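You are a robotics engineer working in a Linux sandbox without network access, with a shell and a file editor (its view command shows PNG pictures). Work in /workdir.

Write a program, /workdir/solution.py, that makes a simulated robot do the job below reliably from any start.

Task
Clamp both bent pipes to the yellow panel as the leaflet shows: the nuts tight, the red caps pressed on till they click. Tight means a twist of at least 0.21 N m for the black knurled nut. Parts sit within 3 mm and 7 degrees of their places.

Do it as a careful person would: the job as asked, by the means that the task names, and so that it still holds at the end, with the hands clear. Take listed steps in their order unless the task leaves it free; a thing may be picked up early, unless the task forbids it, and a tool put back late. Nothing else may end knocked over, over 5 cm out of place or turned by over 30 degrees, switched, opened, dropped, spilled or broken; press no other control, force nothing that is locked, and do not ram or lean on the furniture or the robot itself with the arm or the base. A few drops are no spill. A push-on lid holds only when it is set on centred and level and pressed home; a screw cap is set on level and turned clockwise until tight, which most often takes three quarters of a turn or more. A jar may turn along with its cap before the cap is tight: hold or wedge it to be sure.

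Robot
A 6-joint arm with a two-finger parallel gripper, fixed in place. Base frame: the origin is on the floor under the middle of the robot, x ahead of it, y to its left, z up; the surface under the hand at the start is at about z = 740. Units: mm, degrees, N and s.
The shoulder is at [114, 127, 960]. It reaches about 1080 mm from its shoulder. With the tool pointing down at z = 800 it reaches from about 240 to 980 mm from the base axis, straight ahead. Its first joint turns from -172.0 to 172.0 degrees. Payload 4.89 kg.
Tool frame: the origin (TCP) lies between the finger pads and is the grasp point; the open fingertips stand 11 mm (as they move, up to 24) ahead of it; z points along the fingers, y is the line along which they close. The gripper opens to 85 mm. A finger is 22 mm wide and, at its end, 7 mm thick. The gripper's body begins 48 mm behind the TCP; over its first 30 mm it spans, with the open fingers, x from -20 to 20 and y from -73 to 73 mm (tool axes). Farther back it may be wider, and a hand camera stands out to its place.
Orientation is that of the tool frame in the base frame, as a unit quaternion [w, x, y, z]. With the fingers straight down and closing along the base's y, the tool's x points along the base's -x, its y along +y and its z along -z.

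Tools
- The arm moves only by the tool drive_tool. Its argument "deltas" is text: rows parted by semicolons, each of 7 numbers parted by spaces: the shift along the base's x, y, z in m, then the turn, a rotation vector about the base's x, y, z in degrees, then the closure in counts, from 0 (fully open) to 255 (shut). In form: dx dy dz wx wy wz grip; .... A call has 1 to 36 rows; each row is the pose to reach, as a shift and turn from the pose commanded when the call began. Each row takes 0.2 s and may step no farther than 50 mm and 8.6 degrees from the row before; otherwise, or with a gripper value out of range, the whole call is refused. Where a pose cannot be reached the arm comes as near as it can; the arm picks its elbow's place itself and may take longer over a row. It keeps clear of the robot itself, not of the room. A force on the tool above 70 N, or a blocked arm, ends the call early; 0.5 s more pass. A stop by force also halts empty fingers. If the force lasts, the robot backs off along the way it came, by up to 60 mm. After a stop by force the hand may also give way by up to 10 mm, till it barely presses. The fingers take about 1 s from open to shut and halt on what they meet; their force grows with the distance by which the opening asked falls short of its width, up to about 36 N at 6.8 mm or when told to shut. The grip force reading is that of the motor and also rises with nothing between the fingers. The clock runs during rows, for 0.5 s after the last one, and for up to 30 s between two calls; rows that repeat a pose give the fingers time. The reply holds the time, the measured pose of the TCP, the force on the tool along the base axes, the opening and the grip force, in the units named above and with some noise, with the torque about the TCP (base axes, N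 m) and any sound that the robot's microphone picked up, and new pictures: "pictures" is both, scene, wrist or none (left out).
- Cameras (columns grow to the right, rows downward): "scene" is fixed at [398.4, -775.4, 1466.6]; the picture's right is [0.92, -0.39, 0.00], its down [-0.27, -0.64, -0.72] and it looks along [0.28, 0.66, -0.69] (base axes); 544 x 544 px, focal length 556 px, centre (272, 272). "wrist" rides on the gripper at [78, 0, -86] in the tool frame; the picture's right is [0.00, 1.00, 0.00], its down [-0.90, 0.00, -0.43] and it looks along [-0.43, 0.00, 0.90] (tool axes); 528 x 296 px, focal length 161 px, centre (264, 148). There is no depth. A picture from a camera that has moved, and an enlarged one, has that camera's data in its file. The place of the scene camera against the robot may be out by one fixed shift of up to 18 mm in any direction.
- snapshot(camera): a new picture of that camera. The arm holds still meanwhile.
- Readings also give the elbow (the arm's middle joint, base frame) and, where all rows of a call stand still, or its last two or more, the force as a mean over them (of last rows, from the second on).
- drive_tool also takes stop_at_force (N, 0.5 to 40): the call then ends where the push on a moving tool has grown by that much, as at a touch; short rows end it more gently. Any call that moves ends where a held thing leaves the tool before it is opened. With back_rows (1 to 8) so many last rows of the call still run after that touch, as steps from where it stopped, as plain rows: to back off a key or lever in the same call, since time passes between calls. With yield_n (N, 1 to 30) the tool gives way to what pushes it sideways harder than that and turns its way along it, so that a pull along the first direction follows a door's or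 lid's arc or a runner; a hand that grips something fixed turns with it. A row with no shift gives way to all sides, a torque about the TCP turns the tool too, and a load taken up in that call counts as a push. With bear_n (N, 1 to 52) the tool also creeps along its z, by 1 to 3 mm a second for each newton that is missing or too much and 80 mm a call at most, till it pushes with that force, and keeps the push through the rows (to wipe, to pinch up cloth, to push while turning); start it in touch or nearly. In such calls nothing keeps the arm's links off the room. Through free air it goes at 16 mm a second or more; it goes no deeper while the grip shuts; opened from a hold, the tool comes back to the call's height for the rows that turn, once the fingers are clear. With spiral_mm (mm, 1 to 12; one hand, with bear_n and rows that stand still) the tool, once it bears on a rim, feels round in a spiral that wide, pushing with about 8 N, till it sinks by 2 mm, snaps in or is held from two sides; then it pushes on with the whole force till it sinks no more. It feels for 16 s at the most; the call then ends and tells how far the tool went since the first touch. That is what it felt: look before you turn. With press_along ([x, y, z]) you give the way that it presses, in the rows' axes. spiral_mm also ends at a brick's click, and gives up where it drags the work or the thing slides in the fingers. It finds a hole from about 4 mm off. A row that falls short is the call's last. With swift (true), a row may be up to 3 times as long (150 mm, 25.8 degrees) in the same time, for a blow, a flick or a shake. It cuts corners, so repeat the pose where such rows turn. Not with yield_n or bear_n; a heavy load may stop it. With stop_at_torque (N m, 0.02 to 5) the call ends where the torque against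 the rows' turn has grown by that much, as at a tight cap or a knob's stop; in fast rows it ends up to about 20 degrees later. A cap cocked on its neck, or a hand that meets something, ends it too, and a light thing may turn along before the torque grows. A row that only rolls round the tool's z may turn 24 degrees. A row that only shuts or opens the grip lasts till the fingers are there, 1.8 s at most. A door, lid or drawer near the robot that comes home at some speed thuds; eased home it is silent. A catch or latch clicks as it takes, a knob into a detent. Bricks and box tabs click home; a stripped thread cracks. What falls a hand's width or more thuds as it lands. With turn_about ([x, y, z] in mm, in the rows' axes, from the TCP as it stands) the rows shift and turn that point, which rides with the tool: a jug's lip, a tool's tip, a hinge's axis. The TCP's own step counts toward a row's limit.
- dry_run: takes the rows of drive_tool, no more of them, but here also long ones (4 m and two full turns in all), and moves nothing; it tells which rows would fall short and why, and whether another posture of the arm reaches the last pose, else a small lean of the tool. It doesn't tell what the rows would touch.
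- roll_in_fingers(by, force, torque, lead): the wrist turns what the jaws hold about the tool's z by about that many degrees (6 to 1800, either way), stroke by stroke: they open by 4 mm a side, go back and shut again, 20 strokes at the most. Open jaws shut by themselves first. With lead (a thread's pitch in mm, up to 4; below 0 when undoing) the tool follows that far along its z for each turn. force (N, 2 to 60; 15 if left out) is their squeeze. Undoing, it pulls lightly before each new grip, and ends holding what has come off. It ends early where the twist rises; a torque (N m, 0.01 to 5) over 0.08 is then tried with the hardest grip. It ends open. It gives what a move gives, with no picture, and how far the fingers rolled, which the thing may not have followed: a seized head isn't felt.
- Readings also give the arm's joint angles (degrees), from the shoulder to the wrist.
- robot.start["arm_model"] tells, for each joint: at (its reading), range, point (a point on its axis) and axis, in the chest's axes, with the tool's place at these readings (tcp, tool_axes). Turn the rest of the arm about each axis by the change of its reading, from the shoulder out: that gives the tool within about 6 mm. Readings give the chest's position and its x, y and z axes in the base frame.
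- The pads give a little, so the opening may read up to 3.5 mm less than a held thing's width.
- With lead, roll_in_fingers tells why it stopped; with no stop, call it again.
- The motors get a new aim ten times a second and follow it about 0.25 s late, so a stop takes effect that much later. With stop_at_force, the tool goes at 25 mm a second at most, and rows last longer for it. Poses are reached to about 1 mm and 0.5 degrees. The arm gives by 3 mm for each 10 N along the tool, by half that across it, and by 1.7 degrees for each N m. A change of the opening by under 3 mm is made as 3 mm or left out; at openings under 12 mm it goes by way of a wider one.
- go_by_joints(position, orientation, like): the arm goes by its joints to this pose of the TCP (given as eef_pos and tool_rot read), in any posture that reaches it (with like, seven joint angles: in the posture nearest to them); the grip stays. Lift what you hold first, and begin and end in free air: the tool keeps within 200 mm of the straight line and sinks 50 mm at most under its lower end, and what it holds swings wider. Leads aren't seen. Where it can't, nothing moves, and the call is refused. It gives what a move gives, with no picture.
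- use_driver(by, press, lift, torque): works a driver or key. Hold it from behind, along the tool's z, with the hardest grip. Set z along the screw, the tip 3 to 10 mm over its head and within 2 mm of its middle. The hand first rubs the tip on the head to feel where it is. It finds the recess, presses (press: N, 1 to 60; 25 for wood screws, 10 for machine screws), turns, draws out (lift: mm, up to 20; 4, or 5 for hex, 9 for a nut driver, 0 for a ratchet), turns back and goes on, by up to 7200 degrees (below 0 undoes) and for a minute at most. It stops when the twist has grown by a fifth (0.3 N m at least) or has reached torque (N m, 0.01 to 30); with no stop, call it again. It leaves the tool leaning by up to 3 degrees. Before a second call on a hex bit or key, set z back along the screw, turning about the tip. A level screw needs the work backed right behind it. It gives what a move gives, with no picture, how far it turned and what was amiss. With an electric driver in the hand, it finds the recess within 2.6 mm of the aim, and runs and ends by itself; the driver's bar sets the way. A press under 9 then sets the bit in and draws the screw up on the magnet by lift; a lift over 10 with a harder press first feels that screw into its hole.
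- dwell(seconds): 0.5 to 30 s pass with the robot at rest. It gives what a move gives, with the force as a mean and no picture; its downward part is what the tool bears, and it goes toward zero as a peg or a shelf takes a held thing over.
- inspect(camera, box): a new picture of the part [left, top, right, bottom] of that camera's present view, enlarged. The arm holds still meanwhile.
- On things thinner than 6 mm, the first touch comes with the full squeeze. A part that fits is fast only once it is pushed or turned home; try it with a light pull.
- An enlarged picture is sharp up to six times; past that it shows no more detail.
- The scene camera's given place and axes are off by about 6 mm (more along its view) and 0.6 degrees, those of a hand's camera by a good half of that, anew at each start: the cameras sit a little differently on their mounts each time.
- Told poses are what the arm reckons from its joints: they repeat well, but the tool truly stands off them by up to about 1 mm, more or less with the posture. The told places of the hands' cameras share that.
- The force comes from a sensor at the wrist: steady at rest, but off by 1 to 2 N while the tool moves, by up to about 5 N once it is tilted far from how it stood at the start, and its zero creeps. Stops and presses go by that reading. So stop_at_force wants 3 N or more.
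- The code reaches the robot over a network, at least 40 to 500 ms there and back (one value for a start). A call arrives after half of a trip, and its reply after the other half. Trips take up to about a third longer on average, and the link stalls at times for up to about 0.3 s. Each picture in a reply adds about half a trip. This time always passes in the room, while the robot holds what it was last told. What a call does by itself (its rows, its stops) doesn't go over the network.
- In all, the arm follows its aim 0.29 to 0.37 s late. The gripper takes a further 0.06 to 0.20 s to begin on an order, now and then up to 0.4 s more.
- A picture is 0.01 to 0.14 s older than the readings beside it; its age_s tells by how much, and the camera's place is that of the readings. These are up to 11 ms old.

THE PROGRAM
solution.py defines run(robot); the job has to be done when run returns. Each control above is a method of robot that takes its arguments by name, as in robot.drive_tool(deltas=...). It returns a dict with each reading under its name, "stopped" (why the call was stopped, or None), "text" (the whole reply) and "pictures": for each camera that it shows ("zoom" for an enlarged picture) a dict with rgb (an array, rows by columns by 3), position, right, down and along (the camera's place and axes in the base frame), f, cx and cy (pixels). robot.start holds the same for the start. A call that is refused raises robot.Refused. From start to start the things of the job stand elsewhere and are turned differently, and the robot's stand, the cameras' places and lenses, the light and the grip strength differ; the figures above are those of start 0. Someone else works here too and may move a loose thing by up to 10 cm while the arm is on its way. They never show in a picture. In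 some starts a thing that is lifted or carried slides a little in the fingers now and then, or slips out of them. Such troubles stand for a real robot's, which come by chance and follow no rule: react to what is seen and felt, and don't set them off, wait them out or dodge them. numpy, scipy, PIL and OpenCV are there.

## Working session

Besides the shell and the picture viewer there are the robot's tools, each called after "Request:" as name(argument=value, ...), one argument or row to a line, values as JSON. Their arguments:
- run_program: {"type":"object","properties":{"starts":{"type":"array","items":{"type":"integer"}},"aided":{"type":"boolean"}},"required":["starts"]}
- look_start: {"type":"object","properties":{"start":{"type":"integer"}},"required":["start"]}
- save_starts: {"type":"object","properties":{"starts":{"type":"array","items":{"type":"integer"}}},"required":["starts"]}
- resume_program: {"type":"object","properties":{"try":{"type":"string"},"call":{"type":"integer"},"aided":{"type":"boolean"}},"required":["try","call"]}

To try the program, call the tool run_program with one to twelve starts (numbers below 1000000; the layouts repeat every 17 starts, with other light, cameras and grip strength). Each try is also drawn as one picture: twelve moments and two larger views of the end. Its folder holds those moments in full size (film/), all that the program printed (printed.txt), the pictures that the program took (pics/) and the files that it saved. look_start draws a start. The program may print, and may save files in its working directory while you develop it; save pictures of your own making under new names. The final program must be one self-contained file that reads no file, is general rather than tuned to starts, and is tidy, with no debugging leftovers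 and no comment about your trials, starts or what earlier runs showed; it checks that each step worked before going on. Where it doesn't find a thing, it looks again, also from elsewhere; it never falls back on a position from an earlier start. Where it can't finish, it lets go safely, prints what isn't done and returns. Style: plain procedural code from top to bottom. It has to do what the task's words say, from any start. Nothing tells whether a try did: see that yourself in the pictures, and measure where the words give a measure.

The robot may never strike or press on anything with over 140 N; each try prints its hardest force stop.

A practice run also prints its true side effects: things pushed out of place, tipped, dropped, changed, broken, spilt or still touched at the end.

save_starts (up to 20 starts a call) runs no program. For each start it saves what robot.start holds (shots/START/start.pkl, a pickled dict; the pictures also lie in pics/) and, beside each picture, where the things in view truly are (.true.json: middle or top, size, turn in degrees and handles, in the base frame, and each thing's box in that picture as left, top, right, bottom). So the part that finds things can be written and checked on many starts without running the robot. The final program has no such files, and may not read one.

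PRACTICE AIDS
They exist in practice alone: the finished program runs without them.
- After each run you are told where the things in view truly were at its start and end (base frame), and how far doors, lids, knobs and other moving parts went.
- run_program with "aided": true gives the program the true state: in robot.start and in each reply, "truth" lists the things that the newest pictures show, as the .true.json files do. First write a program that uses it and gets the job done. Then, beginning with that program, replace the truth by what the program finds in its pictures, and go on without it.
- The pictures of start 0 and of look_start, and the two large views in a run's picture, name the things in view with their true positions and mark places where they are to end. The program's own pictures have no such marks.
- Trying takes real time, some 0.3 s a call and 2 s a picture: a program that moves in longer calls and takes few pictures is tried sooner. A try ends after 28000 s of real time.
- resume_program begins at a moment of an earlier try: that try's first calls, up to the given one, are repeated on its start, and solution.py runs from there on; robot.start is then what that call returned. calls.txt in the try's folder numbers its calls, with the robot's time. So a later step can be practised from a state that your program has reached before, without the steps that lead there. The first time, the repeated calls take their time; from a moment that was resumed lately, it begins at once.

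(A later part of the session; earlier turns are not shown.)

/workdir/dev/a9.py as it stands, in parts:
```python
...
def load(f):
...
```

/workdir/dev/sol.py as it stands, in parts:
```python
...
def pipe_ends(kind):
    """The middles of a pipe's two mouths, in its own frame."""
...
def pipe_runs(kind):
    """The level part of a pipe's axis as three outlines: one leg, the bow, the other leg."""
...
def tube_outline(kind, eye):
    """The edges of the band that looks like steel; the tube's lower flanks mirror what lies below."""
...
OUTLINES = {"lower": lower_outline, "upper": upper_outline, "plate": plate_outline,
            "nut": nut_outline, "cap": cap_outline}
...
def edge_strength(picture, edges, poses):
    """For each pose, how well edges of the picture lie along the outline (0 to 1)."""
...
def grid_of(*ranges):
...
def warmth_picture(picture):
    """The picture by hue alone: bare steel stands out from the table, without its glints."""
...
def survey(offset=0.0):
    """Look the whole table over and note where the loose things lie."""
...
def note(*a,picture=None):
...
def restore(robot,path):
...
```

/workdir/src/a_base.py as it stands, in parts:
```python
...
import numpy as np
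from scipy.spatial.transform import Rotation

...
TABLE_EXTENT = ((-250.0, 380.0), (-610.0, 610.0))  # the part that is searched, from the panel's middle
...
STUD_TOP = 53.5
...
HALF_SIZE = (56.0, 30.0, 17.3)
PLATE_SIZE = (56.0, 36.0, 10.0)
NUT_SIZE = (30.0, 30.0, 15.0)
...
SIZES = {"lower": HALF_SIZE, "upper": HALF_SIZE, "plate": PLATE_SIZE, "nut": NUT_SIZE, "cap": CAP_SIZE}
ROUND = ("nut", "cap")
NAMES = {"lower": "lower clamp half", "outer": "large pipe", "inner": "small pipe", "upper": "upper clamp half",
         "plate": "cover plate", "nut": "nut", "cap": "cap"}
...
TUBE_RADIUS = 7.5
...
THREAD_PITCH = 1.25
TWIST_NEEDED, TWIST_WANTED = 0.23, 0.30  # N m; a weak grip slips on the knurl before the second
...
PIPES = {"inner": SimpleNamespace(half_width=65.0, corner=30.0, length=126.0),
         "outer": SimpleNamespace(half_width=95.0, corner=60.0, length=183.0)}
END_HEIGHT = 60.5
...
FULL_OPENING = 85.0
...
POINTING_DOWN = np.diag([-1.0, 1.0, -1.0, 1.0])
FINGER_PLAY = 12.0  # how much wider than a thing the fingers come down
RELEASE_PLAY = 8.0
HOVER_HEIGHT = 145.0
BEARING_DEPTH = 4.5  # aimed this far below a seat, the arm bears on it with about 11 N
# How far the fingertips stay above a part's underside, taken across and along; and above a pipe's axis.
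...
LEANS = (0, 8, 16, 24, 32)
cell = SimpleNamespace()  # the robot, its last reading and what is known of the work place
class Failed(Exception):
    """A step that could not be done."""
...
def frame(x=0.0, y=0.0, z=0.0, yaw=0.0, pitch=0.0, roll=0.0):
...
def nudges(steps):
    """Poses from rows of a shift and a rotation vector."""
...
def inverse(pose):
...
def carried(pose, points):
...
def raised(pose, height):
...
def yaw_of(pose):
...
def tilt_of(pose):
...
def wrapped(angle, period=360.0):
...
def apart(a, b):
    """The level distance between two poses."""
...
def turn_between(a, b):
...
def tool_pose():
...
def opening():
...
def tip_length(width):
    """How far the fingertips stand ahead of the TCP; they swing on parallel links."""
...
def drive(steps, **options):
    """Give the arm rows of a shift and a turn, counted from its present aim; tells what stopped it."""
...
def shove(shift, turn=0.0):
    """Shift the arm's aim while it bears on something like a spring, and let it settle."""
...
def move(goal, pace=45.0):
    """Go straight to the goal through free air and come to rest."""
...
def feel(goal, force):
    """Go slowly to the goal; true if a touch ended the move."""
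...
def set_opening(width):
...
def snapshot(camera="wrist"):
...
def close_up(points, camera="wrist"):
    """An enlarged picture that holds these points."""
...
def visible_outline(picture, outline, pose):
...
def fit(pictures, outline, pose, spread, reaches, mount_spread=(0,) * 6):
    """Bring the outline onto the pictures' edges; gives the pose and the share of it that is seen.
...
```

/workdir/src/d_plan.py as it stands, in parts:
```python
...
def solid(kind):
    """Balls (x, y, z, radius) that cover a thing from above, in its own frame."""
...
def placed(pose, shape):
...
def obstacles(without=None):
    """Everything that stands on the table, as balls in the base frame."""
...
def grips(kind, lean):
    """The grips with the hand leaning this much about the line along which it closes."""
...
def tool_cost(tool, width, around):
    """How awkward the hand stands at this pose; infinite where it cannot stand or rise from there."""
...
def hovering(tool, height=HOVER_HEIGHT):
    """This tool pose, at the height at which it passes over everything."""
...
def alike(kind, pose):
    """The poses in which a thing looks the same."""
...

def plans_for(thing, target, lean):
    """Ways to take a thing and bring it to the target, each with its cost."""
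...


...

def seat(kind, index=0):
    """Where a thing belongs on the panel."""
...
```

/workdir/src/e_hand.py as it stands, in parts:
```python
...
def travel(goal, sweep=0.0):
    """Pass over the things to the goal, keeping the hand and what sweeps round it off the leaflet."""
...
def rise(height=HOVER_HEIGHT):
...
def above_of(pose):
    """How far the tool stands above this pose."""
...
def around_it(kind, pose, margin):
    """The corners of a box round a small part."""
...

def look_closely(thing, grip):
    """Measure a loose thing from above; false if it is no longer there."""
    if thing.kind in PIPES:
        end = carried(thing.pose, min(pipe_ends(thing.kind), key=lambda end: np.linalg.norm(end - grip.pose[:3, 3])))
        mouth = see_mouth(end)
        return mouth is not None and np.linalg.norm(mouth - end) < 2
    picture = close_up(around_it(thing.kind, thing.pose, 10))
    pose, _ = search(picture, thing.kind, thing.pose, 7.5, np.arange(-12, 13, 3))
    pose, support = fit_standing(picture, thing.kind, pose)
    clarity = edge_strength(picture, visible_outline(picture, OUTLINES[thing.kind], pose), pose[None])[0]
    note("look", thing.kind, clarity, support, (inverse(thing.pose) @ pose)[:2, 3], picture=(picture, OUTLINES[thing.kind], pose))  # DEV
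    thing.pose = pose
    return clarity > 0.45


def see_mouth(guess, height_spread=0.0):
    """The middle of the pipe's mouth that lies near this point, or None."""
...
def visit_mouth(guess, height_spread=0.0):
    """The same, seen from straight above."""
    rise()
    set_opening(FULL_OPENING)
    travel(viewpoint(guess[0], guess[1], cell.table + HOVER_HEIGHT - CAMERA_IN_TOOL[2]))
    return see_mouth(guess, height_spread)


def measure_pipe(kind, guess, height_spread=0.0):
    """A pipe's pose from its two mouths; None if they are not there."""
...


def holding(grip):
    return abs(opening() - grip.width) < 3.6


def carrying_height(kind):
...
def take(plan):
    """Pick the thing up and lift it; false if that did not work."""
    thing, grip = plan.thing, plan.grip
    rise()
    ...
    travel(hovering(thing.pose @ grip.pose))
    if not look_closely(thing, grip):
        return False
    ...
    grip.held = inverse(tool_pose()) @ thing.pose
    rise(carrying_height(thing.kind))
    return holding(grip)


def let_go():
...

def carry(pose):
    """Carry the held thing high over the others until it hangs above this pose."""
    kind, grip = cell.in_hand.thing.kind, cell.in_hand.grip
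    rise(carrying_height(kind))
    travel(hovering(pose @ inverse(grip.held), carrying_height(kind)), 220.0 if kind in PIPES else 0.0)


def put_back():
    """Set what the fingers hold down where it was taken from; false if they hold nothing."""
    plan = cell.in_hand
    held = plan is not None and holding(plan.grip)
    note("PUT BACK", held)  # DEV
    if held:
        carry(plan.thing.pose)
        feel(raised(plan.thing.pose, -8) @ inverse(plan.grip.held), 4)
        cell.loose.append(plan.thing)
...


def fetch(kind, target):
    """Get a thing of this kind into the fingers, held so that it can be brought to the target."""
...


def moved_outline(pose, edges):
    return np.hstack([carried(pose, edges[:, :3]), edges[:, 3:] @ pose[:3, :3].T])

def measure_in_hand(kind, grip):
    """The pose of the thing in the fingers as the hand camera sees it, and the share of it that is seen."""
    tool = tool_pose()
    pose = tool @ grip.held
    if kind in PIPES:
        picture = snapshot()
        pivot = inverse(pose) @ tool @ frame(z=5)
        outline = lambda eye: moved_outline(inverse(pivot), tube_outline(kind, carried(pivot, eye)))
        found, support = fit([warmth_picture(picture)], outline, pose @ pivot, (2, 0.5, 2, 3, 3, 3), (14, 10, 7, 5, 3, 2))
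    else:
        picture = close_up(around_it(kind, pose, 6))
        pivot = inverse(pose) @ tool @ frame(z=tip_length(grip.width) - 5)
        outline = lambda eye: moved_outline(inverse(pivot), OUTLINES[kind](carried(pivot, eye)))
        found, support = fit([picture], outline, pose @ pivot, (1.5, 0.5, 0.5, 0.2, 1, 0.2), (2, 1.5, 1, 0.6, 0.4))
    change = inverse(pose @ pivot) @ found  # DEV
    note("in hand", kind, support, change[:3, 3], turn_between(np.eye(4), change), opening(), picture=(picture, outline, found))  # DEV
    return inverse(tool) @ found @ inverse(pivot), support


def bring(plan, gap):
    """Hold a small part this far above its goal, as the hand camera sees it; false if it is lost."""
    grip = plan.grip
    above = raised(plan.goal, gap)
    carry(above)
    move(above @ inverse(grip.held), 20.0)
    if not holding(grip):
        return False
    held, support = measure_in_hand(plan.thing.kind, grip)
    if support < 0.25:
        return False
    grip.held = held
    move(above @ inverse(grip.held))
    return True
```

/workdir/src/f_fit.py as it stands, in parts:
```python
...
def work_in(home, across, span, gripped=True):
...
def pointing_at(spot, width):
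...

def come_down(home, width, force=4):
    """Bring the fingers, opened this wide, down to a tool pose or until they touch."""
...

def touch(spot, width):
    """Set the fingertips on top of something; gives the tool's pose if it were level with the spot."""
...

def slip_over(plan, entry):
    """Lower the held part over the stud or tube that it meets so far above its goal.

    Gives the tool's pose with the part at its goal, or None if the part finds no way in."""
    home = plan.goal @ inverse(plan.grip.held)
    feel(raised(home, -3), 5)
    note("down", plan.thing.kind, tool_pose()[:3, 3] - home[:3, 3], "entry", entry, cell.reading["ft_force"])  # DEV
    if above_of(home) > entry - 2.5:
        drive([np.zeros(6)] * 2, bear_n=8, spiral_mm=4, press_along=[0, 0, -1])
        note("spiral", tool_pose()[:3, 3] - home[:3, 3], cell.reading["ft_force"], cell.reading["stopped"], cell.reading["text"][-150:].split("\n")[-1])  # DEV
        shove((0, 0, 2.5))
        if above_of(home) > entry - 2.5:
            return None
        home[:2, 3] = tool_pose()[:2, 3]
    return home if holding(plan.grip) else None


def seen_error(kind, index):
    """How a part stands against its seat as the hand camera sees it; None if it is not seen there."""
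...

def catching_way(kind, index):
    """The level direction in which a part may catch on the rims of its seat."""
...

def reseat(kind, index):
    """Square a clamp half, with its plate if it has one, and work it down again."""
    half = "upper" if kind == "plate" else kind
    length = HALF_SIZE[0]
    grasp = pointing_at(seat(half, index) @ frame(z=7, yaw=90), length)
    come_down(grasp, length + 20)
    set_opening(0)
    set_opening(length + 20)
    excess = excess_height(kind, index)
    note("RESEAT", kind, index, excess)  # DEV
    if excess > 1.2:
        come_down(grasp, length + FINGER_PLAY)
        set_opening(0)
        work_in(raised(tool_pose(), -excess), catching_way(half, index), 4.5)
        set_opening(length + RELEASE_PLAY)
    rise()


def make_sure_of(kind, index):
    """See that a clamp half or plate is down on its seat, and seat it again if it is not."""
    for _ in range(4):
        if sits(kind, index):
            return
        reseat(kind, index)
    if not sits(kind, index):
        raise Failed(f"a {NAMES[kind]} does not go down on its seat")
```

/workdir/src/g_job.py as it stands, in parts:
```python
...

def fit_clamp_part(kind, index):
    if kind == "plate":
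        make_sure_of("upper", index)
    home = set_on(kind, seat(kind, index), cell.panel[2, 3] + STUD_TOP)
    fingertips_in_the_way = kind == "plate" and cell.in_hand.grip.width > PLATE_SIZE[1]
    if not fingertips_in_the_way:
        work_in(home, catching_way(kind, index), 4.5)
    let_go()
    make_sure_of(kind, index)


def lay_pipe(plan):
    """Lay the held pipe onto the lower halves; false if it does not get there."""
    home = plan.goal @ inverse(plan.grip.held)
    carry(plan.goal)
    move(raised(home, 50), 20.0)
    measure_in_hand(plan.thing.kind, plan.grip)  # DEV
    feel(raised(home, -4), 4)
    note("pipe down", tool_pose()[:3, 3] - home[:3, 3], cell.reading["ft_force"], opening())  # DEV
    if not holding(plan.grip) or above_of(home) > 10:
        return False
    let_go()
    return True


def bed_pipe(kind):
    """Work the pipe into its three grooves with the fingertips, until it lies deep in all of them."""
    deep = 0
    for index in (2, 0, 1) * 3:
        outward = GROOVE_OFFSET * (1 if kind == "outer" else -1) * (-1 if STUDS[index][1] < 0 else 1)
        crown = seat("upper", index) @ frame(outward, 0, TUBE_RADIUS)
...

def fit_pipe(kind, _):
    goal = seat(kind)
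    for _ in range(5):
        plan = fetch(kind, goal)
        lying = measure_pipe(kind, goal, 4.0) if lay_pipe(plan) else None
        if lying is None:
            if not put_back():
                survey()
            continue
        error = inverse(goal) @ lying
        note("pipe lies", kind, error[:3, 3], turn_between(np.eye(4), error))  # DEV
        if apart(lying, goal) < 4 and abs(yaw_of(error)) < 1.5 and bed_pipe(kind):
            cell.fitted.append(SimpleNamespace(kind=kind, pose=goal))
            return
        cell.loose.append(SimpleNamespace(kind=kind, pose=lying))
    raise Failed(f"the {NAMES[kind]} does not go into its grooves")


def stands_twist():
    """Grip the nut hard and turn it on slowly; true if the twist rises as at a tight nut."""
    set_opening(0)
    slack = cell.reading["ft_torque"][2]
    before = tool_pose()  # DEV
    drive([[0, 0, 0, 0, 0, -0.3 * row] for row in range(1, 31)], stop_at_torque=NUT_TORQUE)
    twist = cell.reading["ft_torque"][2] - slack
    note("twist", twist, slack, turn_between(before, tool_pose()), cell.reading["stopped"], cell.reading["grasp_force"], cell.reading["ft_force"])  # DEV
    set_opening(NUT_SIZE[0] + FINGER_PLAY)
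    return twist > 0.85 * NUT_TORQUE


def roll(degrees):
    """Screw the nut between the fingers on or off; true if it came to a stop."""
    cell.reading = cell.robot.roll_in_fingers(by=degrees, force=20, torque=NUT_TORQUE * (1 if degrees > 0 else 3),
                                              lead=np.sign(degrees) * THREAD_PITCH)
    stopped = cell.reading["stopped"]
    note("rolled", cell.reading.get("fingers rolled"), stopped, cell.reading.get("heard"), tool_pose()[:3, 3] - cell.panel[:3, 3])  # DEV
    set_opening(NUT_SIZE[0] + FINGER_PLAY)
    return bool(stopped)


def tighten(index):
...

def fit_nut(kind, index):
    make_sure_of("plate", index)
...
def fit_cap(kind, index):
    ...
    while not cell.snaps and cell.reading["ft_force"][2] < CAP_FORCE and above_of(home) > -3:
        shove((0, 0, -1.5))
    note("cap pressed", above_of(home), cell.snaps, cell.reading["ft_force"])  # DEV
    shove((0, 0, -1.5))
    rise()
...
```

View /workdir/pics/t.png

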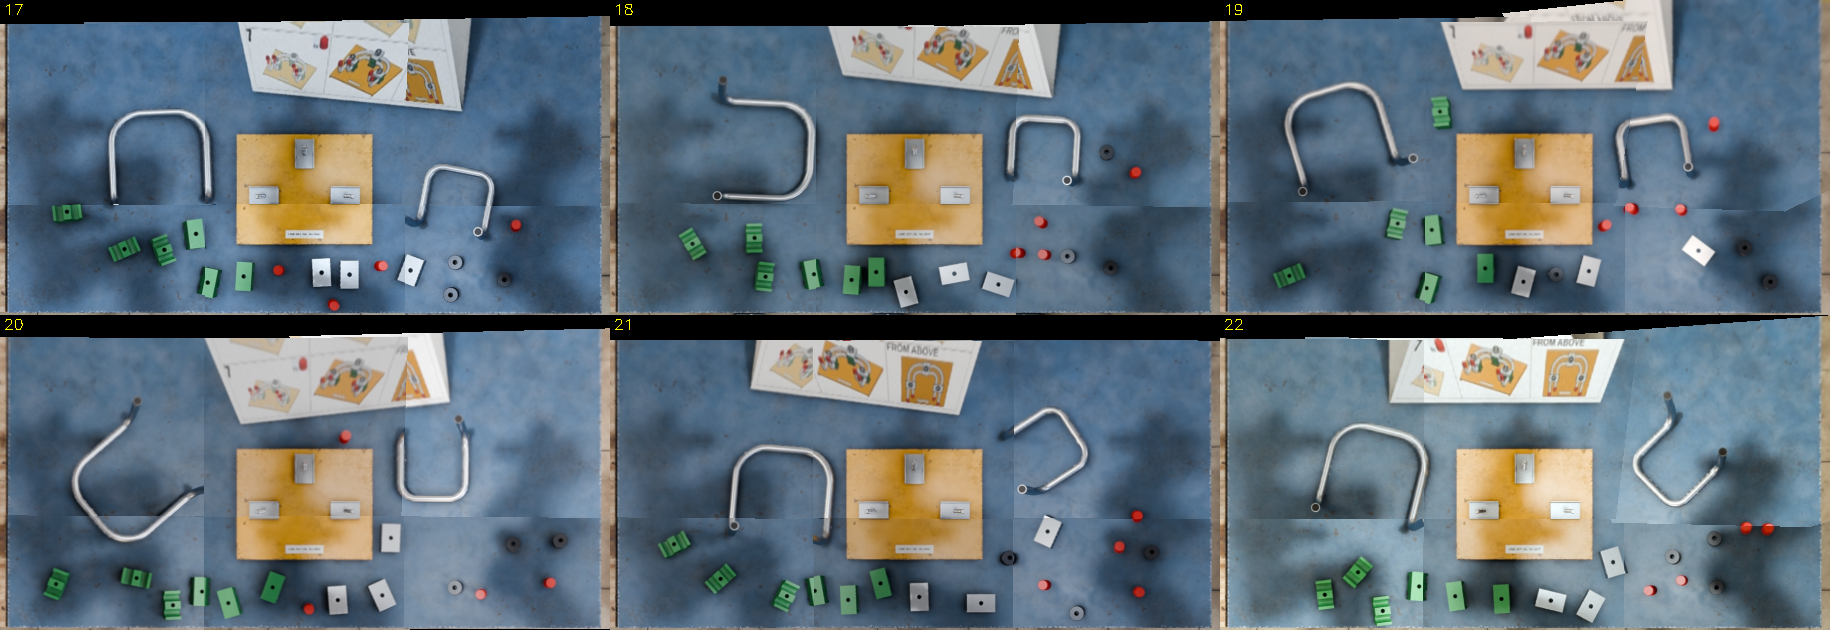

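```bash
cd /workdir && python3 - <<'EOF'
def sub(f,a,b,n=1):
    s=open(f).read(); assert a in s,(f,a); open(f,'w').write(s.replace(a,b) if n==0 else s.replace(a,b,n))
def cut(f,a,b,new):
    s=open(f).read(); i=s.index(a); j=s.index(b,i) if b else len(s); open(f,'w').write(s[:i]+new+s[j:])
A='src/a_base.py'; D='src/d_plan.py'
sub(A,'from scipy.spatial.transform','from scipy.spatial import cKDTree\nfrom scipy.spatial.transform')
cut(D,'def plans_for','def seat(','''def plans_for(thing, target, lean, shift=(0, 0, 0)):
    """Ways to take a thing, shifted by so much, and bring it to the target, each with its cost."""
    around = obstacles(without=thing)
    options = [(grip.cost + tool_cost(frame(*shift) @ thing.pose @ grip.pose, grip.width + FINGER_PLAY, around), grip)
               for way in {lean, -lean} for grip in grips(thing.kind, way)]
    options = sorted((option for option in options if np.isfinite(option[0])), key=lambda option: option[0])
    plans = [SimpleNamespace(thing=thing, grip=grip, goal=goal,
                             cost=cost + tool_cost(goal @ grip.pose, grip.width + RELEASE_PLAY, around))
             for cost, grip in options[:3 if thing.kind in ROUND else None] for goal in alike(thing.kind, target)]
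    return [plan for plan in plans if np.isfinite(plan.cost)]


def best_plan(things, target):
    """The handiest plan for any of these things, with the least lean; None if there is none."""
    for lean in LEANS:
        plans = [plan for thing in things for plan in plans_for(thing, target, lean)]
        if plans:
            return min(plans, key=lambda plan: plan.cost)
    return None


def slides_freely(thing, shift, around):
    """Whether a thing can slide so far without running into another or near the table's edge."""
    shape = placed(thing.pose, solid(thing.kind))[:, :3]
    end = carried(inverse(cell.panel), shape + shift)
    nearest = cKDTree(around[:, :2])
    gaps = [nearest.query((shape + share * shift)[:, :2])[0].min() for share in np.linspace(0, 1, 15)]
    return (min(gaps) > min(gaps[0] - 2, 18) and end[:, 0].min() > TABLE_EXTENT[0][0] + 15
            and np.abs(end[:, 1]).max() < TABLE_EXTENT[1][1] - 35)


def plan_drag(thing, target):
    """How to draw a thing to where it can be taken: the pose of the shut fingers on it and the shift, or None."""
    around = obstacles(without=thing)
    if thing.kind in PIPES:
        spots = np.vstack(pipe_runs(thing.kind))[::8, :3] + (0, 0, TUBE_RADIUS)
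    else:
        spots = [(0, 0, SIZES[thing.kind][2])]
    touches = [frame(*spot, turn, lean) @ frame(-11 * np.sign(lean), 0, tip_length(0)) @ POINTING_DOWN
               for spot in carried(thing.pose, spots) for turn in range(0, 360, 30) for lean in (0, 15, -15, 30, -30, 42, -42)]
    costs = [tool_cost(pose, 0, around) + tilt_of(pose) / 6 for pose in touches]
    touches = [touches[i] for i in np.argsort(costs)[:10] if np.isfinite(costs[i])]
    homeward = np.degrees(np.arctan2(-thing.pose[1, 3], -thing.pose[0, 3]))
    for distance, turn in grid_of((60, 100, 30), (0, 30, -30, 60, -60, 90, -90, 130, -130, 180)):
        shift = frame(yaw=homeward + turn)[:3, 0] * distance
        if slides_freely(thing, shift, around) and any(plans_for(thing, target, lean, shift) for lean in LEANS[::2]):
            for pose in touches:
                if all(np.isfinite(tool_cost(frame(*share * shift) @ pose, 0, around)) for share in (0.3, 0.6, 1)):
                    return pose, shift
    return None


''')
EOF
python3 dev/build.py; cd dev; cat > t11.py <<'EOF'
from off import *
import time,collections,copy
rng=np.random.default_rng(int(sys.argv[1])); R=collections.defaultdict(lambda:[0,0,0]); bad=[]
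for s in range(17,34):
    d=pickle.load(open(f'sv/{s}.found','rb')); vars(cell).update(d); cell.fitted=[]
    cell.start=pickle.load(open(f'../shots/{s%17}/start.pkl','rb'))
    for kind,n in [('lower',3),('outer',1),('inner',1),('upper',3),('plate',3),('nut',3),('cap',4)]:
        for i in range(n):
            idx=(2,0,1)[i] if n==3 else i; target=seat(kind,idx)
            pl=best_plan([x for x in cell.loose if x.kind==kind],target); th=pl.thing; keep=th.pose.copy()
            ar=obstacles(th); tree=cKDTree(ar[:,:2])
            for k in range(3 if kind in PIPES else 1):
              for _ in range(100):
                a=rng.uniform(0,360); r=rng.uniform(40,100); th.pose=frame(*frame(yaw=a)[:3,0]*r)@keep@frame(yaw=rng.uniform(-20,20))
                sh=placed(th.pose,solid(kind)); dd,j=tree.query(sh[:,:2]); e=carried(inverse(cell.panel),sh[:,:3])
                if (dd-sh[:,3]-ar[j,3]).min()>4.5 and e[:,0].min()>-250 and abs(e[:,1]).max()<595: break
              else: continue
              R[kind][0]+=1
              if not best_plan([th],target):
                R[kind][1]+=1; t=time.time(); dr=plan_drag(th,target)
                if dr is None: R[kind][2]+=1
                print(s,kind,idx,th.pose[:2,3],carried(inverse(cell.panel),th.pose[:3,3])[:2],None if dr is None else (round(tilt_of(dr[0])),dr[1]),'%.1f'%(time.time()-t),flush=True)
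            th.pose=keep
            cell.loose=[x for x in cell.loose if x is not th]; th.pose=pl.goal; cell.fitted.append(th)
print(dict(R))
EOF
time (python3 t11.py 1 > /tmp/o1 & python3 t11.py 2 > /tmp/o2; wait); cat /tmp/o1 /tmp/o2
```

```text
22 inner 0 [ 886.34 -474.21] [ 117.81 -296.79] (15, array([-52.9 ,  28.31,   0.  ])) 0.2
25 inner 0 [ 849.75 -444.4 ] [  81.38 -316.87] (0, array([-53.17,  27.81,   0.  ])) 0.2
25 inner 0 [ 841.81 -443.39] [  73.44 -315.85] (0, array([-53.09,  27.96,   0.  ])) 0.3
30 inner 0 [1055.37 -537.71] [ 237.58 -309.74] (42, array([-53.46,  27.24,   0.  ])) 0.1
30 inner 0 [ 964.17 -606.13] [ 146.33 -378.1 ] (30, array([-50.8 ,  31.93,   0.  ])) 0.1
{'lower': [51, 0, 0], 'outer': [51, 0, 0], 'inner': [51, 5, 0], 'upper': [51, 0, 0], 'plate': [51, 0, 0], 'nut': [51, 0, 0], 'cap': [68, 0, 0]}
22 inner 0 [ 840.89 -508.83] [  72.33 -331.37] (15, array([-51.33,  31.06,   0.  ])) 0.2
25 outer 0 [858.81 302.18] [ 91.1  429.71] (0, array([-56.6 , -19.92,  -0.  ])) 0.2
25 cap 3 [ 910.3  -612.41] [ 141.78 -484.93] (42, array([-49.78,  33.49,   0.  ])) 0.2
28 outer 0 [907.48 230.85] [ 87.53 359.79] (0, array([-58.15, -14.79,  -0.  ])) 0.1
28 cap 3 [1063.69 -491.1 ] [ 244.56 -361.99] None 0.8
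29 outer 0 [889.49 185.48] [ 21.6  262.13] (0, array([-56.99,  18.76,   0.  ])) 0.4
29 cap 3 [1004.63 -536.81] [ 136.38 -460.22] None 1.4
32 cap 3 [ 808.51 -728.14] [  89.15 -550.54] (42, array([-44.58,  40.15,   0.  ])) 0.2
33 inner 0 [1008.7  -560.45] [ 191.12 -482.41] (30, array([-52.45,  29.14,   0.  ])) 0.1
{'lower': [51, 0, 0], 'outer': [51, 3, 0], 'inner': [51, 2, 0], 'upper': [51, 0, 0], 'plate': [51, 0, 0], 'nut': [51, 0, 0], 'cap': [68, 4, 2]}
real	1m42.468s
user	3m5.266s
sys	0m16.247s
```

```bash
cd /workdir && python3 - <<'EOF'
def sub(f,a,b,n=1):
    s=open(f).read(); assert a in s,(f,a); open(f,'w').write(s.replace(a,b) if n==0 else s.replace(a,b,n))
def cut(f,a,b,new):
    s=open(f).read(); i=s.index(a); j=s.index(b,i) if b else len(s); open(f,'w').write(s[:i]+new+s[j:])
A='src/a_base.py'; D='src/d_plan.py'; E='src/e_hand.py'; F='src/f_fit.py'; G='src/g_job.py'
sub(D,'for lean in (0, 15, -15, 30, -30, 42, -42)]','for lean in range(-56, 57, 14)]')
cut(E,'def measure_pipe','def holding','''def measure_pipe(kind, guess):
    """A lying pipe's pose from its two mouths; None if they are not there."""
    on_panel = guess[2, 3] > cell.panel[2, 3]
    mouths = [visit_mouth(end, 4.0 if on_panel else 0.0) for end in carried(guess, pipe_ends(kind))]
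    if any(mouth is None for mouth in mouths):
        return None
    across, middle = mouths[0] - mouths[1], np.mean(mouths, axis=0)
    if abs(np.linalg.norm(across) - 2 * PIPES[kind].half_width) > 3:
        return None
    return frame(*middle, np.degrees(np.arctan2(-across[0], across[1]))) @ frame(PIPES[kind].length, 0, -END_HEIGHT)


''')
sub(E,'"""Pick the thing up and lift it; false if that did not work."""','"""Grip the thing where it lies; false if that did not work."""')
sub(E,'''    rise(carrying_height(thing.kind))
    return holding(grip)
''','''    return True
''')
cut(E,'def carry(','def put_back','''def carry(pose):
    """Carry the held thing over the others until it hangs above this pose; false if it is lost."""
    kind, grip = cell.in_hand.thing.kind, cell.in_hand.grip
    rise(carrying_height(kind))
    if holding(grip):
        travel(hovering(pose @ inverse(grip.held), carrying_height(kind)), 220.0 if kind in PIPES else 0.0)
    return holding(grip)


''')
sub(E,'''    if held:
        carry(plan.thing.pose)
''','''    held = held and carry(plan.thing.pose)
    if held:
''')
cut(E,'def fetch','def moved_outline','''def come_down(home, width):
    """Bring the fingers, opened this wide, down to a tool pose; true if they touch something before."""
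    rise()
    set_opening(width)
    travel(hovering(home))
    move(raised(home, 25), 25.0)
    return feel(home, 4)


def draw_clear(things, target):
    """Draw one of the things, none of which can be gripped where it lies, out with the fingertips."""
    for thing in things:
        drag = plan_drag(thing, target)
        note("DRAG", thing.kind, thing.pose[:3, 3], drag and (tilt_of(drag[0]), drag[1]))  # DEV
        if drag and come_down(raised(drag[0], -6), 0):
            drive([[*(share * drag[1] - (0, 0, 2.5)), 0, 0, 0] for share in np.linspace(0, 1, 16)])
            note("dragged", cell.reading["ft_force"], cell.reading["stopped"], tool_pose()[:3, 3] - drag[0][:3, 3])  # DEV
            break
    rise()


def fetch(kind, target):
    """Get a thing of this kind into the fingers, held so that it can be brought to the target."""
    for offset in (0, 30, -30, 15, -15, 0):
        things = [thing for thing in cell.loose if thing.kind == kind]
        plan = best_plan(things, target)
        if plan is None:
            draw_clear(things, target)
        elif take(plan):
            return plan
        note("FETCH FAILED", kind, len(things), plan is not None)  # DEV
        survey(offset)
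    raise Failed(f"no {NAMES[kind]} can be picked up")


''')
cut(E,'def look_closely','    picture = close_up(around_it(thing','''def look_closely(thing, grip):
    """Measure a loose thing from above, and leave the hand over it; false if it is no longer there."""
    if thing.kind in PIPES and thing.pose[2, 3] < cell.panel[2, 3]:
        pose = measure_pipe(thing.kind, thing.pose)
        if pose is None:
            return False
        thing.pose = pose
    rise()
    set_opening(FULL_OPENING)
    travel(hovering(thing.pose @ grip.pose))
    if thing.kind in PIPES:
        end = carried(thing.pose, min(pipe_ends(thing.kind), key=lambda end: np.linalg.norm(end - grip.pose[:3, 3])))
        mouth = see_mouth(end)
        return mouth is not None and np.linalg.norm(mouth - end) < 4
''')
sub(E,'''    rise()
    set_opening(FULL_OPENING)
    travel(hovering(thing.pose @ grip.pose))
    if not look_closely''','''    if not look_closely''')
cut(E,'def measure_in_hand',None,'''def measure_in_hand(kind, grip):
    """See how a small part sits in the fingers now; false if it cannot be made out there."""
    tool = tool_pose()
    picture = close_up(around_it(kind, tool @ grip.held, 12))
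    pads = frame(z=tip_length(grip.width) - 5)
    part = inverse(pads) @ grip.held
    outline = lambda eye: moved_outline(part, OUTLINES[kind](carried(inverse(part), eye)))
    reaches = (2, 1.5, 1, 0.6, 0.4)
    found, support = fit([picture], outline, tool @ pads, (1.5, 0.5, 0.1, 0.2, 1, 0.2), reaches)
    change = inverse(tool @ pads) @ found  # DEV
    note("in hand", kind, support, change[:3, 3], turn_between(np.eye(4), change), opening(), picture=(picture, outline, found))  # DEV
    if support < 0.6:
        slides = tool @ pads @ nudges(grid_of(np.arange(-10, 11), [0], np.arange(-4, 9), [0], np.arange(-20, 21, 4), [0]))
        best = slides[edge_strength(picture, visible_outline(picture, outline, tool @ pads), slides).argmax()]
        slid, slid_support = fit([picture], outline, best, (1.5, 0.5, 1.5, 0.2, 3, 0.2), reaches)
        change = inverse(tool @ pads) @ slid  # DEV
        note("SLID", kind, slid_support, change[:3, 3], turn_between(np.eye(4), change), picture=(picture, outline, slid))  # DEV
        if slid_support > support + 0.15:
            found, support = slid, slid_support
    grip.held = inverse(tool) @ found @ part
    return support > 0.3


def measure_pipe_in_hand(kind, grip):
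    """See how far the pipe has turned in the fingers about its upright end."""
    tool = tool_pose()
    pipe = grip.held
    outline = lambda eye: moved_outline(pipe, tube_outline(kind, carried(inverse(pipe), eye)))
    picture = snapshot()
    found, support = fit([warmth_picture(picture)], outline, tool, (2, 0.5, 2, 3, 3, 3), (14, 10, 7, 5, 3, 2))
    turn = wrapped(yaw_of(found @ pipe) - yaw_of(tool @ pipe))
    note("in hand", kind, support, turn, (inverse(tool) @ found)[:3, 3], turn_between(tool, found), picture=(picture, outline, found))  # DEV
    if support > 0.4:
        grip.held = nudges([0, 0, 0, *(turn * tool[2, :3])]) @ pipe


def bring(plan, gap):
    """Hold a small part this far above its goal, as the hand camera sees it; false if it is lost."""
    grip = plan.grip
    above = raised(plan.goal, gap)
    if not carry(above):
        return False
    move(raised(above, 4) @ inverse(grip.held), 20.0)
    if not (holding(grip) and measure_in_hand(plan.thing.kind, grip)):
        return False
    move(above @ inverse(grip.held))
    return True
''')
cut(F,'def come_down','def touch','')
cut(F,'def seen_error','def catching_way','')
cut(F,'def reseat',None,'''def reseat(kind, index):
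    """Square a clamp half, with its plate if it has one, and work it down again."""
    half = "upper" if kind == "plate" else kind
    length = HALF_SIZE[0]
    grasp = pointing_at(seat(half, index) @ frame(z=7, yaw=90), length)
    come_down(grasp, length + 20)
    set_opening(0)
    set_opening(length + 20)
    excess = excess_height(kind, index)
    note("RESEAT", kind, index, excess)  # DEV
    if excess > SEATED:
        come_down(grasp, length + FINGER_PLAY)
        set_opening(0)
        work_in(raised(tool_pose(), -excess), catching_way(half, index), 4.5)
        set_opening(length + RELEASE_PLAY)


def make_sure_of(kind, index):
    """Feel that a clamp half or plate is down on its seat, and seat it again if it is not."""
    for allowed in (SEATED, SEATED, 1.5 * SEATED, 2 * SEATED, 2 * SEATED):
        excess = excess_height(kind, index)
        note("excess", kind, index, excess)  # DEV
        if excess < -3:
            break
        if excess < allowed:
            return
        reseat(kind, index)
    raise Failed(f"the {NAMES[kind]} is not down on its seat")
''')
sub(A,'BEARING_DEPTH = 4.5','SEATED = 0.9  # a part that stands higher than this is not down on its seat\nBEARING_DEPTH = 4.5')
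cut(F,'def slip_over','    if above_of(home) > entry','''def slip_over(plan, entry):
    """Lower the held part over the stud or tube that it meets so far above its goal.

    Gives the tool's pose with the part as low as the fingers can take it, or None if it finds no way in."""
    home = plan.goal @ inverse(plan.grip.held)
    short = 6.0 if plan.thing.kind == "plate" and plan.grip.width > PLATE_SIZE[1] else 0.0
    feel(raised(home, short or -3), 5)
    note("down", plan.thing.kind, tool_pose()[:3, 3] - home[:3, 3], "entry", entry, cell.reading["ft_force"])  # DEV
''')
sub(F,'return home if holding(plan.grip) else None','return raised(home, short) if holding(plan.grip) else None')
sub(F,''', cell.reading["stopped"], cell.reading["text"][-150:].split("\\n")[-1])''',', cell.reading["stopped"])')
sub(F,'shove((0, 0, 2.5))\n','shove((0, 0, 1))\n')
cut(G,'def fit_clamp_part','def bed_pipe','''def fit_clamp_part(kind, index):
    if kind == "plate":
        make_sure_of("upper", index)
    home = set_on(kind, seat(kind, index), cell.panel[2, 3] + STUD_TOP)
    if kind != "plate" or above_of(home) > 1.2:
        work_in(home, catching_way(kind, index), 4.5)
    let_go()
    make_sure_of(kind, index)


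def lay_pipe(plan):
    """Lay the held pipe onto the lower halves, or only shift it there; false if it does not get there."""
    grip = plan.grip
    if apart(plan.thing.pose, plan.goal) < 15:
        move(raised(plan.goal, plan.thing.pose[2, 3] - plan.goal[2, 3] + 1) @ inverse(grip.held), 3.0)
    elif carry(plan.goal):
        move(raised(plan.goal, 55) @ inverse(grip.held), 20.0)
        measure_pipe_in_hand(plan.thing.kind, grip)
        move(raised(plan.goal, 48) @ inverse(grip.held))
    home = plan.goal @ inverse(grip.held)
    if holding(grip):
        feel(raised(home, -4), 4)
    note("pipe down", tool_pose()[:3, 3] - home[:3, 3], cell.reading["ft_force"], opening())  # DEV
    if not holding(grip) or above_of(home) > 12:
        return False
    let_go()
    return True


''')
cut(G,'def fit_pipe','def fit_nut','''def fit_pipe(kind, _):
    goal = seat(kind)
    for allowed in (1.2, 1.6, 2.5, 3.0, 3.0, 4.0, 4.0):
        plan = fetch(kind, goal)
        lying = measure_pipe(kind, goal) if lay_pipe(plan) else None
        if lying is None:
            if not put_back():
                survey()
            continue
        marks = np.vstack([pipe_ends(kind), (0, 0, 0)])
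        misses = (carried(lying, marks) - carried(goal, marks))[:, :2]
        note("pipe lies", kind, misses.ravel(), lying[2, 3] - goal[2, 3], yaw_of(lying) - yaw_of(goal))  # DEV
        if max(np.abs(misses[:2]).max(), abs(misses[2, 1]) / 1.3) < allowed:
            if bed_pipe(kind):
                cell.fitted.append(SimpleNamespace(kind=kind, pose=goal))
                return
            lying = measure_pipe(kind, goal)
        if lying is not None:
            cell.loose.append(SimpleNamespace(kind=kind, pose=lying))
    raise Failed(f"the {NAMES[kind]} does not go into its grooves")


def twist_on():
    """Grip the nut hard and turn it on bit by bit; gives the greatest twist that it stood, in N m."""
    slack = cell.reading["ft_torque"][2]
    set_opening(0)
    twists = [0.0]
    while len(twists) < 25 and max(twists) < TWIST_WANTED:
        drive([[0, 0, 0, 0, 0, -1.5]])
        twists.append(cell.reading["ft_torque"][2] - slack)
    note("twist", max(twists), slack, np.array(twists), cell.reading["grasp_force"])  # DEV
    set_opening(NUT_SIZE[0] + FINGER_PLAY)
    return max(twists)


def roll(grasp, degrees, torque):
    """Screw the nut on or off with the fingers at this pose; true if the twist rose to the torque."""
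    move(grasp)
    cell.reading = cell.robot.roll_in_fingers(by=degrees, force=20, torque=torque, lead=np.sign(degrees) * THREAD_PITCH)
    stopped = cell.reading["stopped"]
    note("rolled", cell.reading.get("fingers rolled"), stopped, cell.reading.get("heard"), tool_pose()[:3, 3] - grasp[:3, 3])  # DEV
    set_opening(NUT_SIZE[0] + FINGER_PLAY)
    return bool(stopped)


def tighten(index):
    """Screw the nut down until it is both tight and low on its plate."""
    grasp = pointing_at(seat("nut", index) @ frame(z=7), NUT_SIZE[0])
    stopped = False
    for _ in range(6):
        height = excess_height("nut", index)
        note("nut height", index, height)  # DEV
        come_down(grasp, NUT_SIZE[0] + FINGER_PLAY)
        if height < 2 and twist_on() >= TWIST_NEEDED:
            return
        if height >= 2 and stopped:
            roll(grasp, -540, 1.0)
            reseat("plate", index)
            stopped = False
        else:
            stopped = any(roll(grasp, 1080, 0.2) for _ in range(3))
    raise Failed("a nut does not come tight")


''')
sub(G,'''    shove((0, 0, -1.5))
    rise()
''','''    shove((0, 0, -1.5))
    rise()
''')
EOF
python3 dev/build.py; cat runs/039_start36/calls.txt | sed -n 75,100p; cat src/g_job.py | sed -n 1,20p
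```

```text
75 147.8 s drive_tool
76 148.1 s inspect
77 150.1 s drive_tool
78 152.0 s drive_tool
79 154.8 s drive_tool
80 156.7 s drive_tool
81 158.5 s drive_tool
82 160.8 s drive_tool
83 162.6 s drive_tool
84 165.4 s drive_tool
85 165.7 s inspect
86 169.0 s drive_tool
87 169.3 s inspect
88 171.6 s drive_tool
89 171.9 s inspect
90 175.4 s drive_tool
91 175.7 s inspect
92 179.0 s drive_tool
93 179.4 s inspect
94 181.5 s drive_tool
95 181.8 s inspect
96 187.7 s drive_tool
97 191.0 s drive_tool
98 191.4 s inspect
99 194.7 s drive_tool
100 195.0 s inspect


# ---------------------------------------------------------------- the steps of the leaflet

def set_on(kind, goal, tip):
    """Fetch a part and lower it over the stud or tube whose tip is at this height; it is still held then."""
    gap = tip - goal[2, 3]
    entry = gap - (PLATE_SIZE[2] - PLATE_SHEET if kind == "plate" else 0)
    for _ in range(4):
        plan = fetch(kind, goal)
        home = slip_over(plan, entry) if bring(plan, gap + 6) else None
        if home is not None:
            cell.fitted.append(SimpleNamespace(kind=kind, pose=goal))
            return home
        if not put_back():
            survey()
    raise Failed(f"a {NAMES[kind]} does not go on")


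def fit_clamp_part(kind, index):
```

```bash
cd /workdir && cat dev/sol.py > solution.py; cat >> solution.py <<'EOF'
def run(robot):
    restore(robot,'/workdir/runs/039_start36/s18.state'); cell.in_hand=None
    fit_clamp_part('lower',1)
    for kind in ('upper','plate','nut','cap','inner'):
        th=min([t for t in cell.loose if t.kind==kind],key=lambda t:-abs(t.pose[1,3]))
        p0=th.pose.copy()
        draw_clear([th],seat(kind,0))
        survey()
        new=min([t for t in cell.loose if t.kind==kind],key=lambda t:apart(t.pose,p0) if all(apart(t.pose,q)>4 for q in OLD) else 999) if 0 else None
        note('after',kind,p0[:2,3],yaw_of(p0),[(t.pose[:2,3],round(yaw_of(t.pose))) for t in cell.loose if t.kind==kind])
EOF
```

```text
(no output)
```

Request:
resume_program(
  try="039_start36",
  call=83,
)

```text
start 36: the program ran to its end; ended at 511 s after 163 calls; force stops 0; side effects: none; picture: runs/041_start36/film.png
truly, at the start (base frame, mm): 
truly, at the end (base frame, mm): 
 166.7 look lower 0.06 0.01 [1.79 2.95] [n001]
 166.7 FETCH FAILED lower 1 True 
 186.9 DRAG lower [1055.35   34.04  740.05] (np.float64(42.0), array([-59.97,  -1.93,  -0.  ])) 
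 210.6 dragged [2.9, 2.1, 2.8] None [-58.93  -1.62  -1.31] 
 214.5 FETCH FAILED lower 1 False 
 251.2 look lower 0.84 1.00 [-0.04  0.21] [n002]
 260.4 gripped lower 30.00 lean 16.00 30.10 25.00 [0.7, 0.6, 0.3] [990.1   32.28 772.51] 
 270.1 in hand lower 0.90 [ 0.01 -0.1   0.06] [ 0.01  0.02 -0.07] 30.10 [n003]
 275.7 down lower [0.16 0.11 0.04] entry 50.50 [-0.3, 0.3, 0.7] 
 277.0 work in True 0.00 0.0 end 0.0 
 292.9 excess lower 1 -0.48 
 292.9 DRAG upper [735.64  54.14 740.05] (np.float64(0.0), array([-59.84,  -4.4 ,  -0.  ])) 
 308.4 dragged [2.6, 0.1, 7.2] None [-58.44  -4.94  -0.56] 
 333.1 after upper [735.64  54.14] 6.99 [(array([660.61, -50.77]), 0), (array([619.54,  64.32]), 164), (array([677.19,  49.25]), 7)] 
 333.1 DRAG plate [ 696.13 -475.65  740.05] (np.float64(0.0), array([-49.54,  33.85,   0.  ])) 
 352.1 dragged [1.5, -0.4, 6.0] None [-49.23  32.65   0.44] 
 377.1 after plate [ 696.13 -475.65] 53.45 [(array([ 633.81, -125.71]), 165), (array([ 655.11, -256.42]), 165), (array([ 647.42, -443.31]), 53)] 
 377.1 DRAG nut [ 634.94 -618.53  740.05] (np.float64(0.0), array([-16.29,  57.75,   0.  ])) 
 395.7 dragged [-0.1, -2.6, 4.9] None [-16.34  55.73  -0.06] 
 421.7 after nut [ 634.94 -618.53] -0.00 [(array([ 618.25, -561.71]), 0), (array([ 701.57, -568.63]), 0), (array([ 648.89, -191.06]), 0)] 
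 421.7 DRAG cap [ 949.96 -506.37  740.05] (np.float64(42.0), array([-50.92, -31.74,   0.  ])) 
 441.9 dragged [3.6, 3.4, 3.8] None [-49.7  -31.43  -0.31] 
 467.8 after cap [ 949.96 -506.37] -0.00 [(array([ 746.49, -288.08]), 0), (array([ 779.34, -440.24]), 0), (array([ 899.9 , -536.89]), 0), (array([ 781.79, -340.71]), 0)] 
 467.8 DRAG inner [ 957.88 -375.93  747.55] (np.float64(0.0), array([-18.7 ,  23.45,   0.  ])) 
 487.1 dragged [1.1, -2.0, 3.0] None [-18.76  23.3   -0.06] 
 510.5 after inner [ 957.88 -375.93] 8.84 [(array([ 941.3 , -357.73]), 8)]
```

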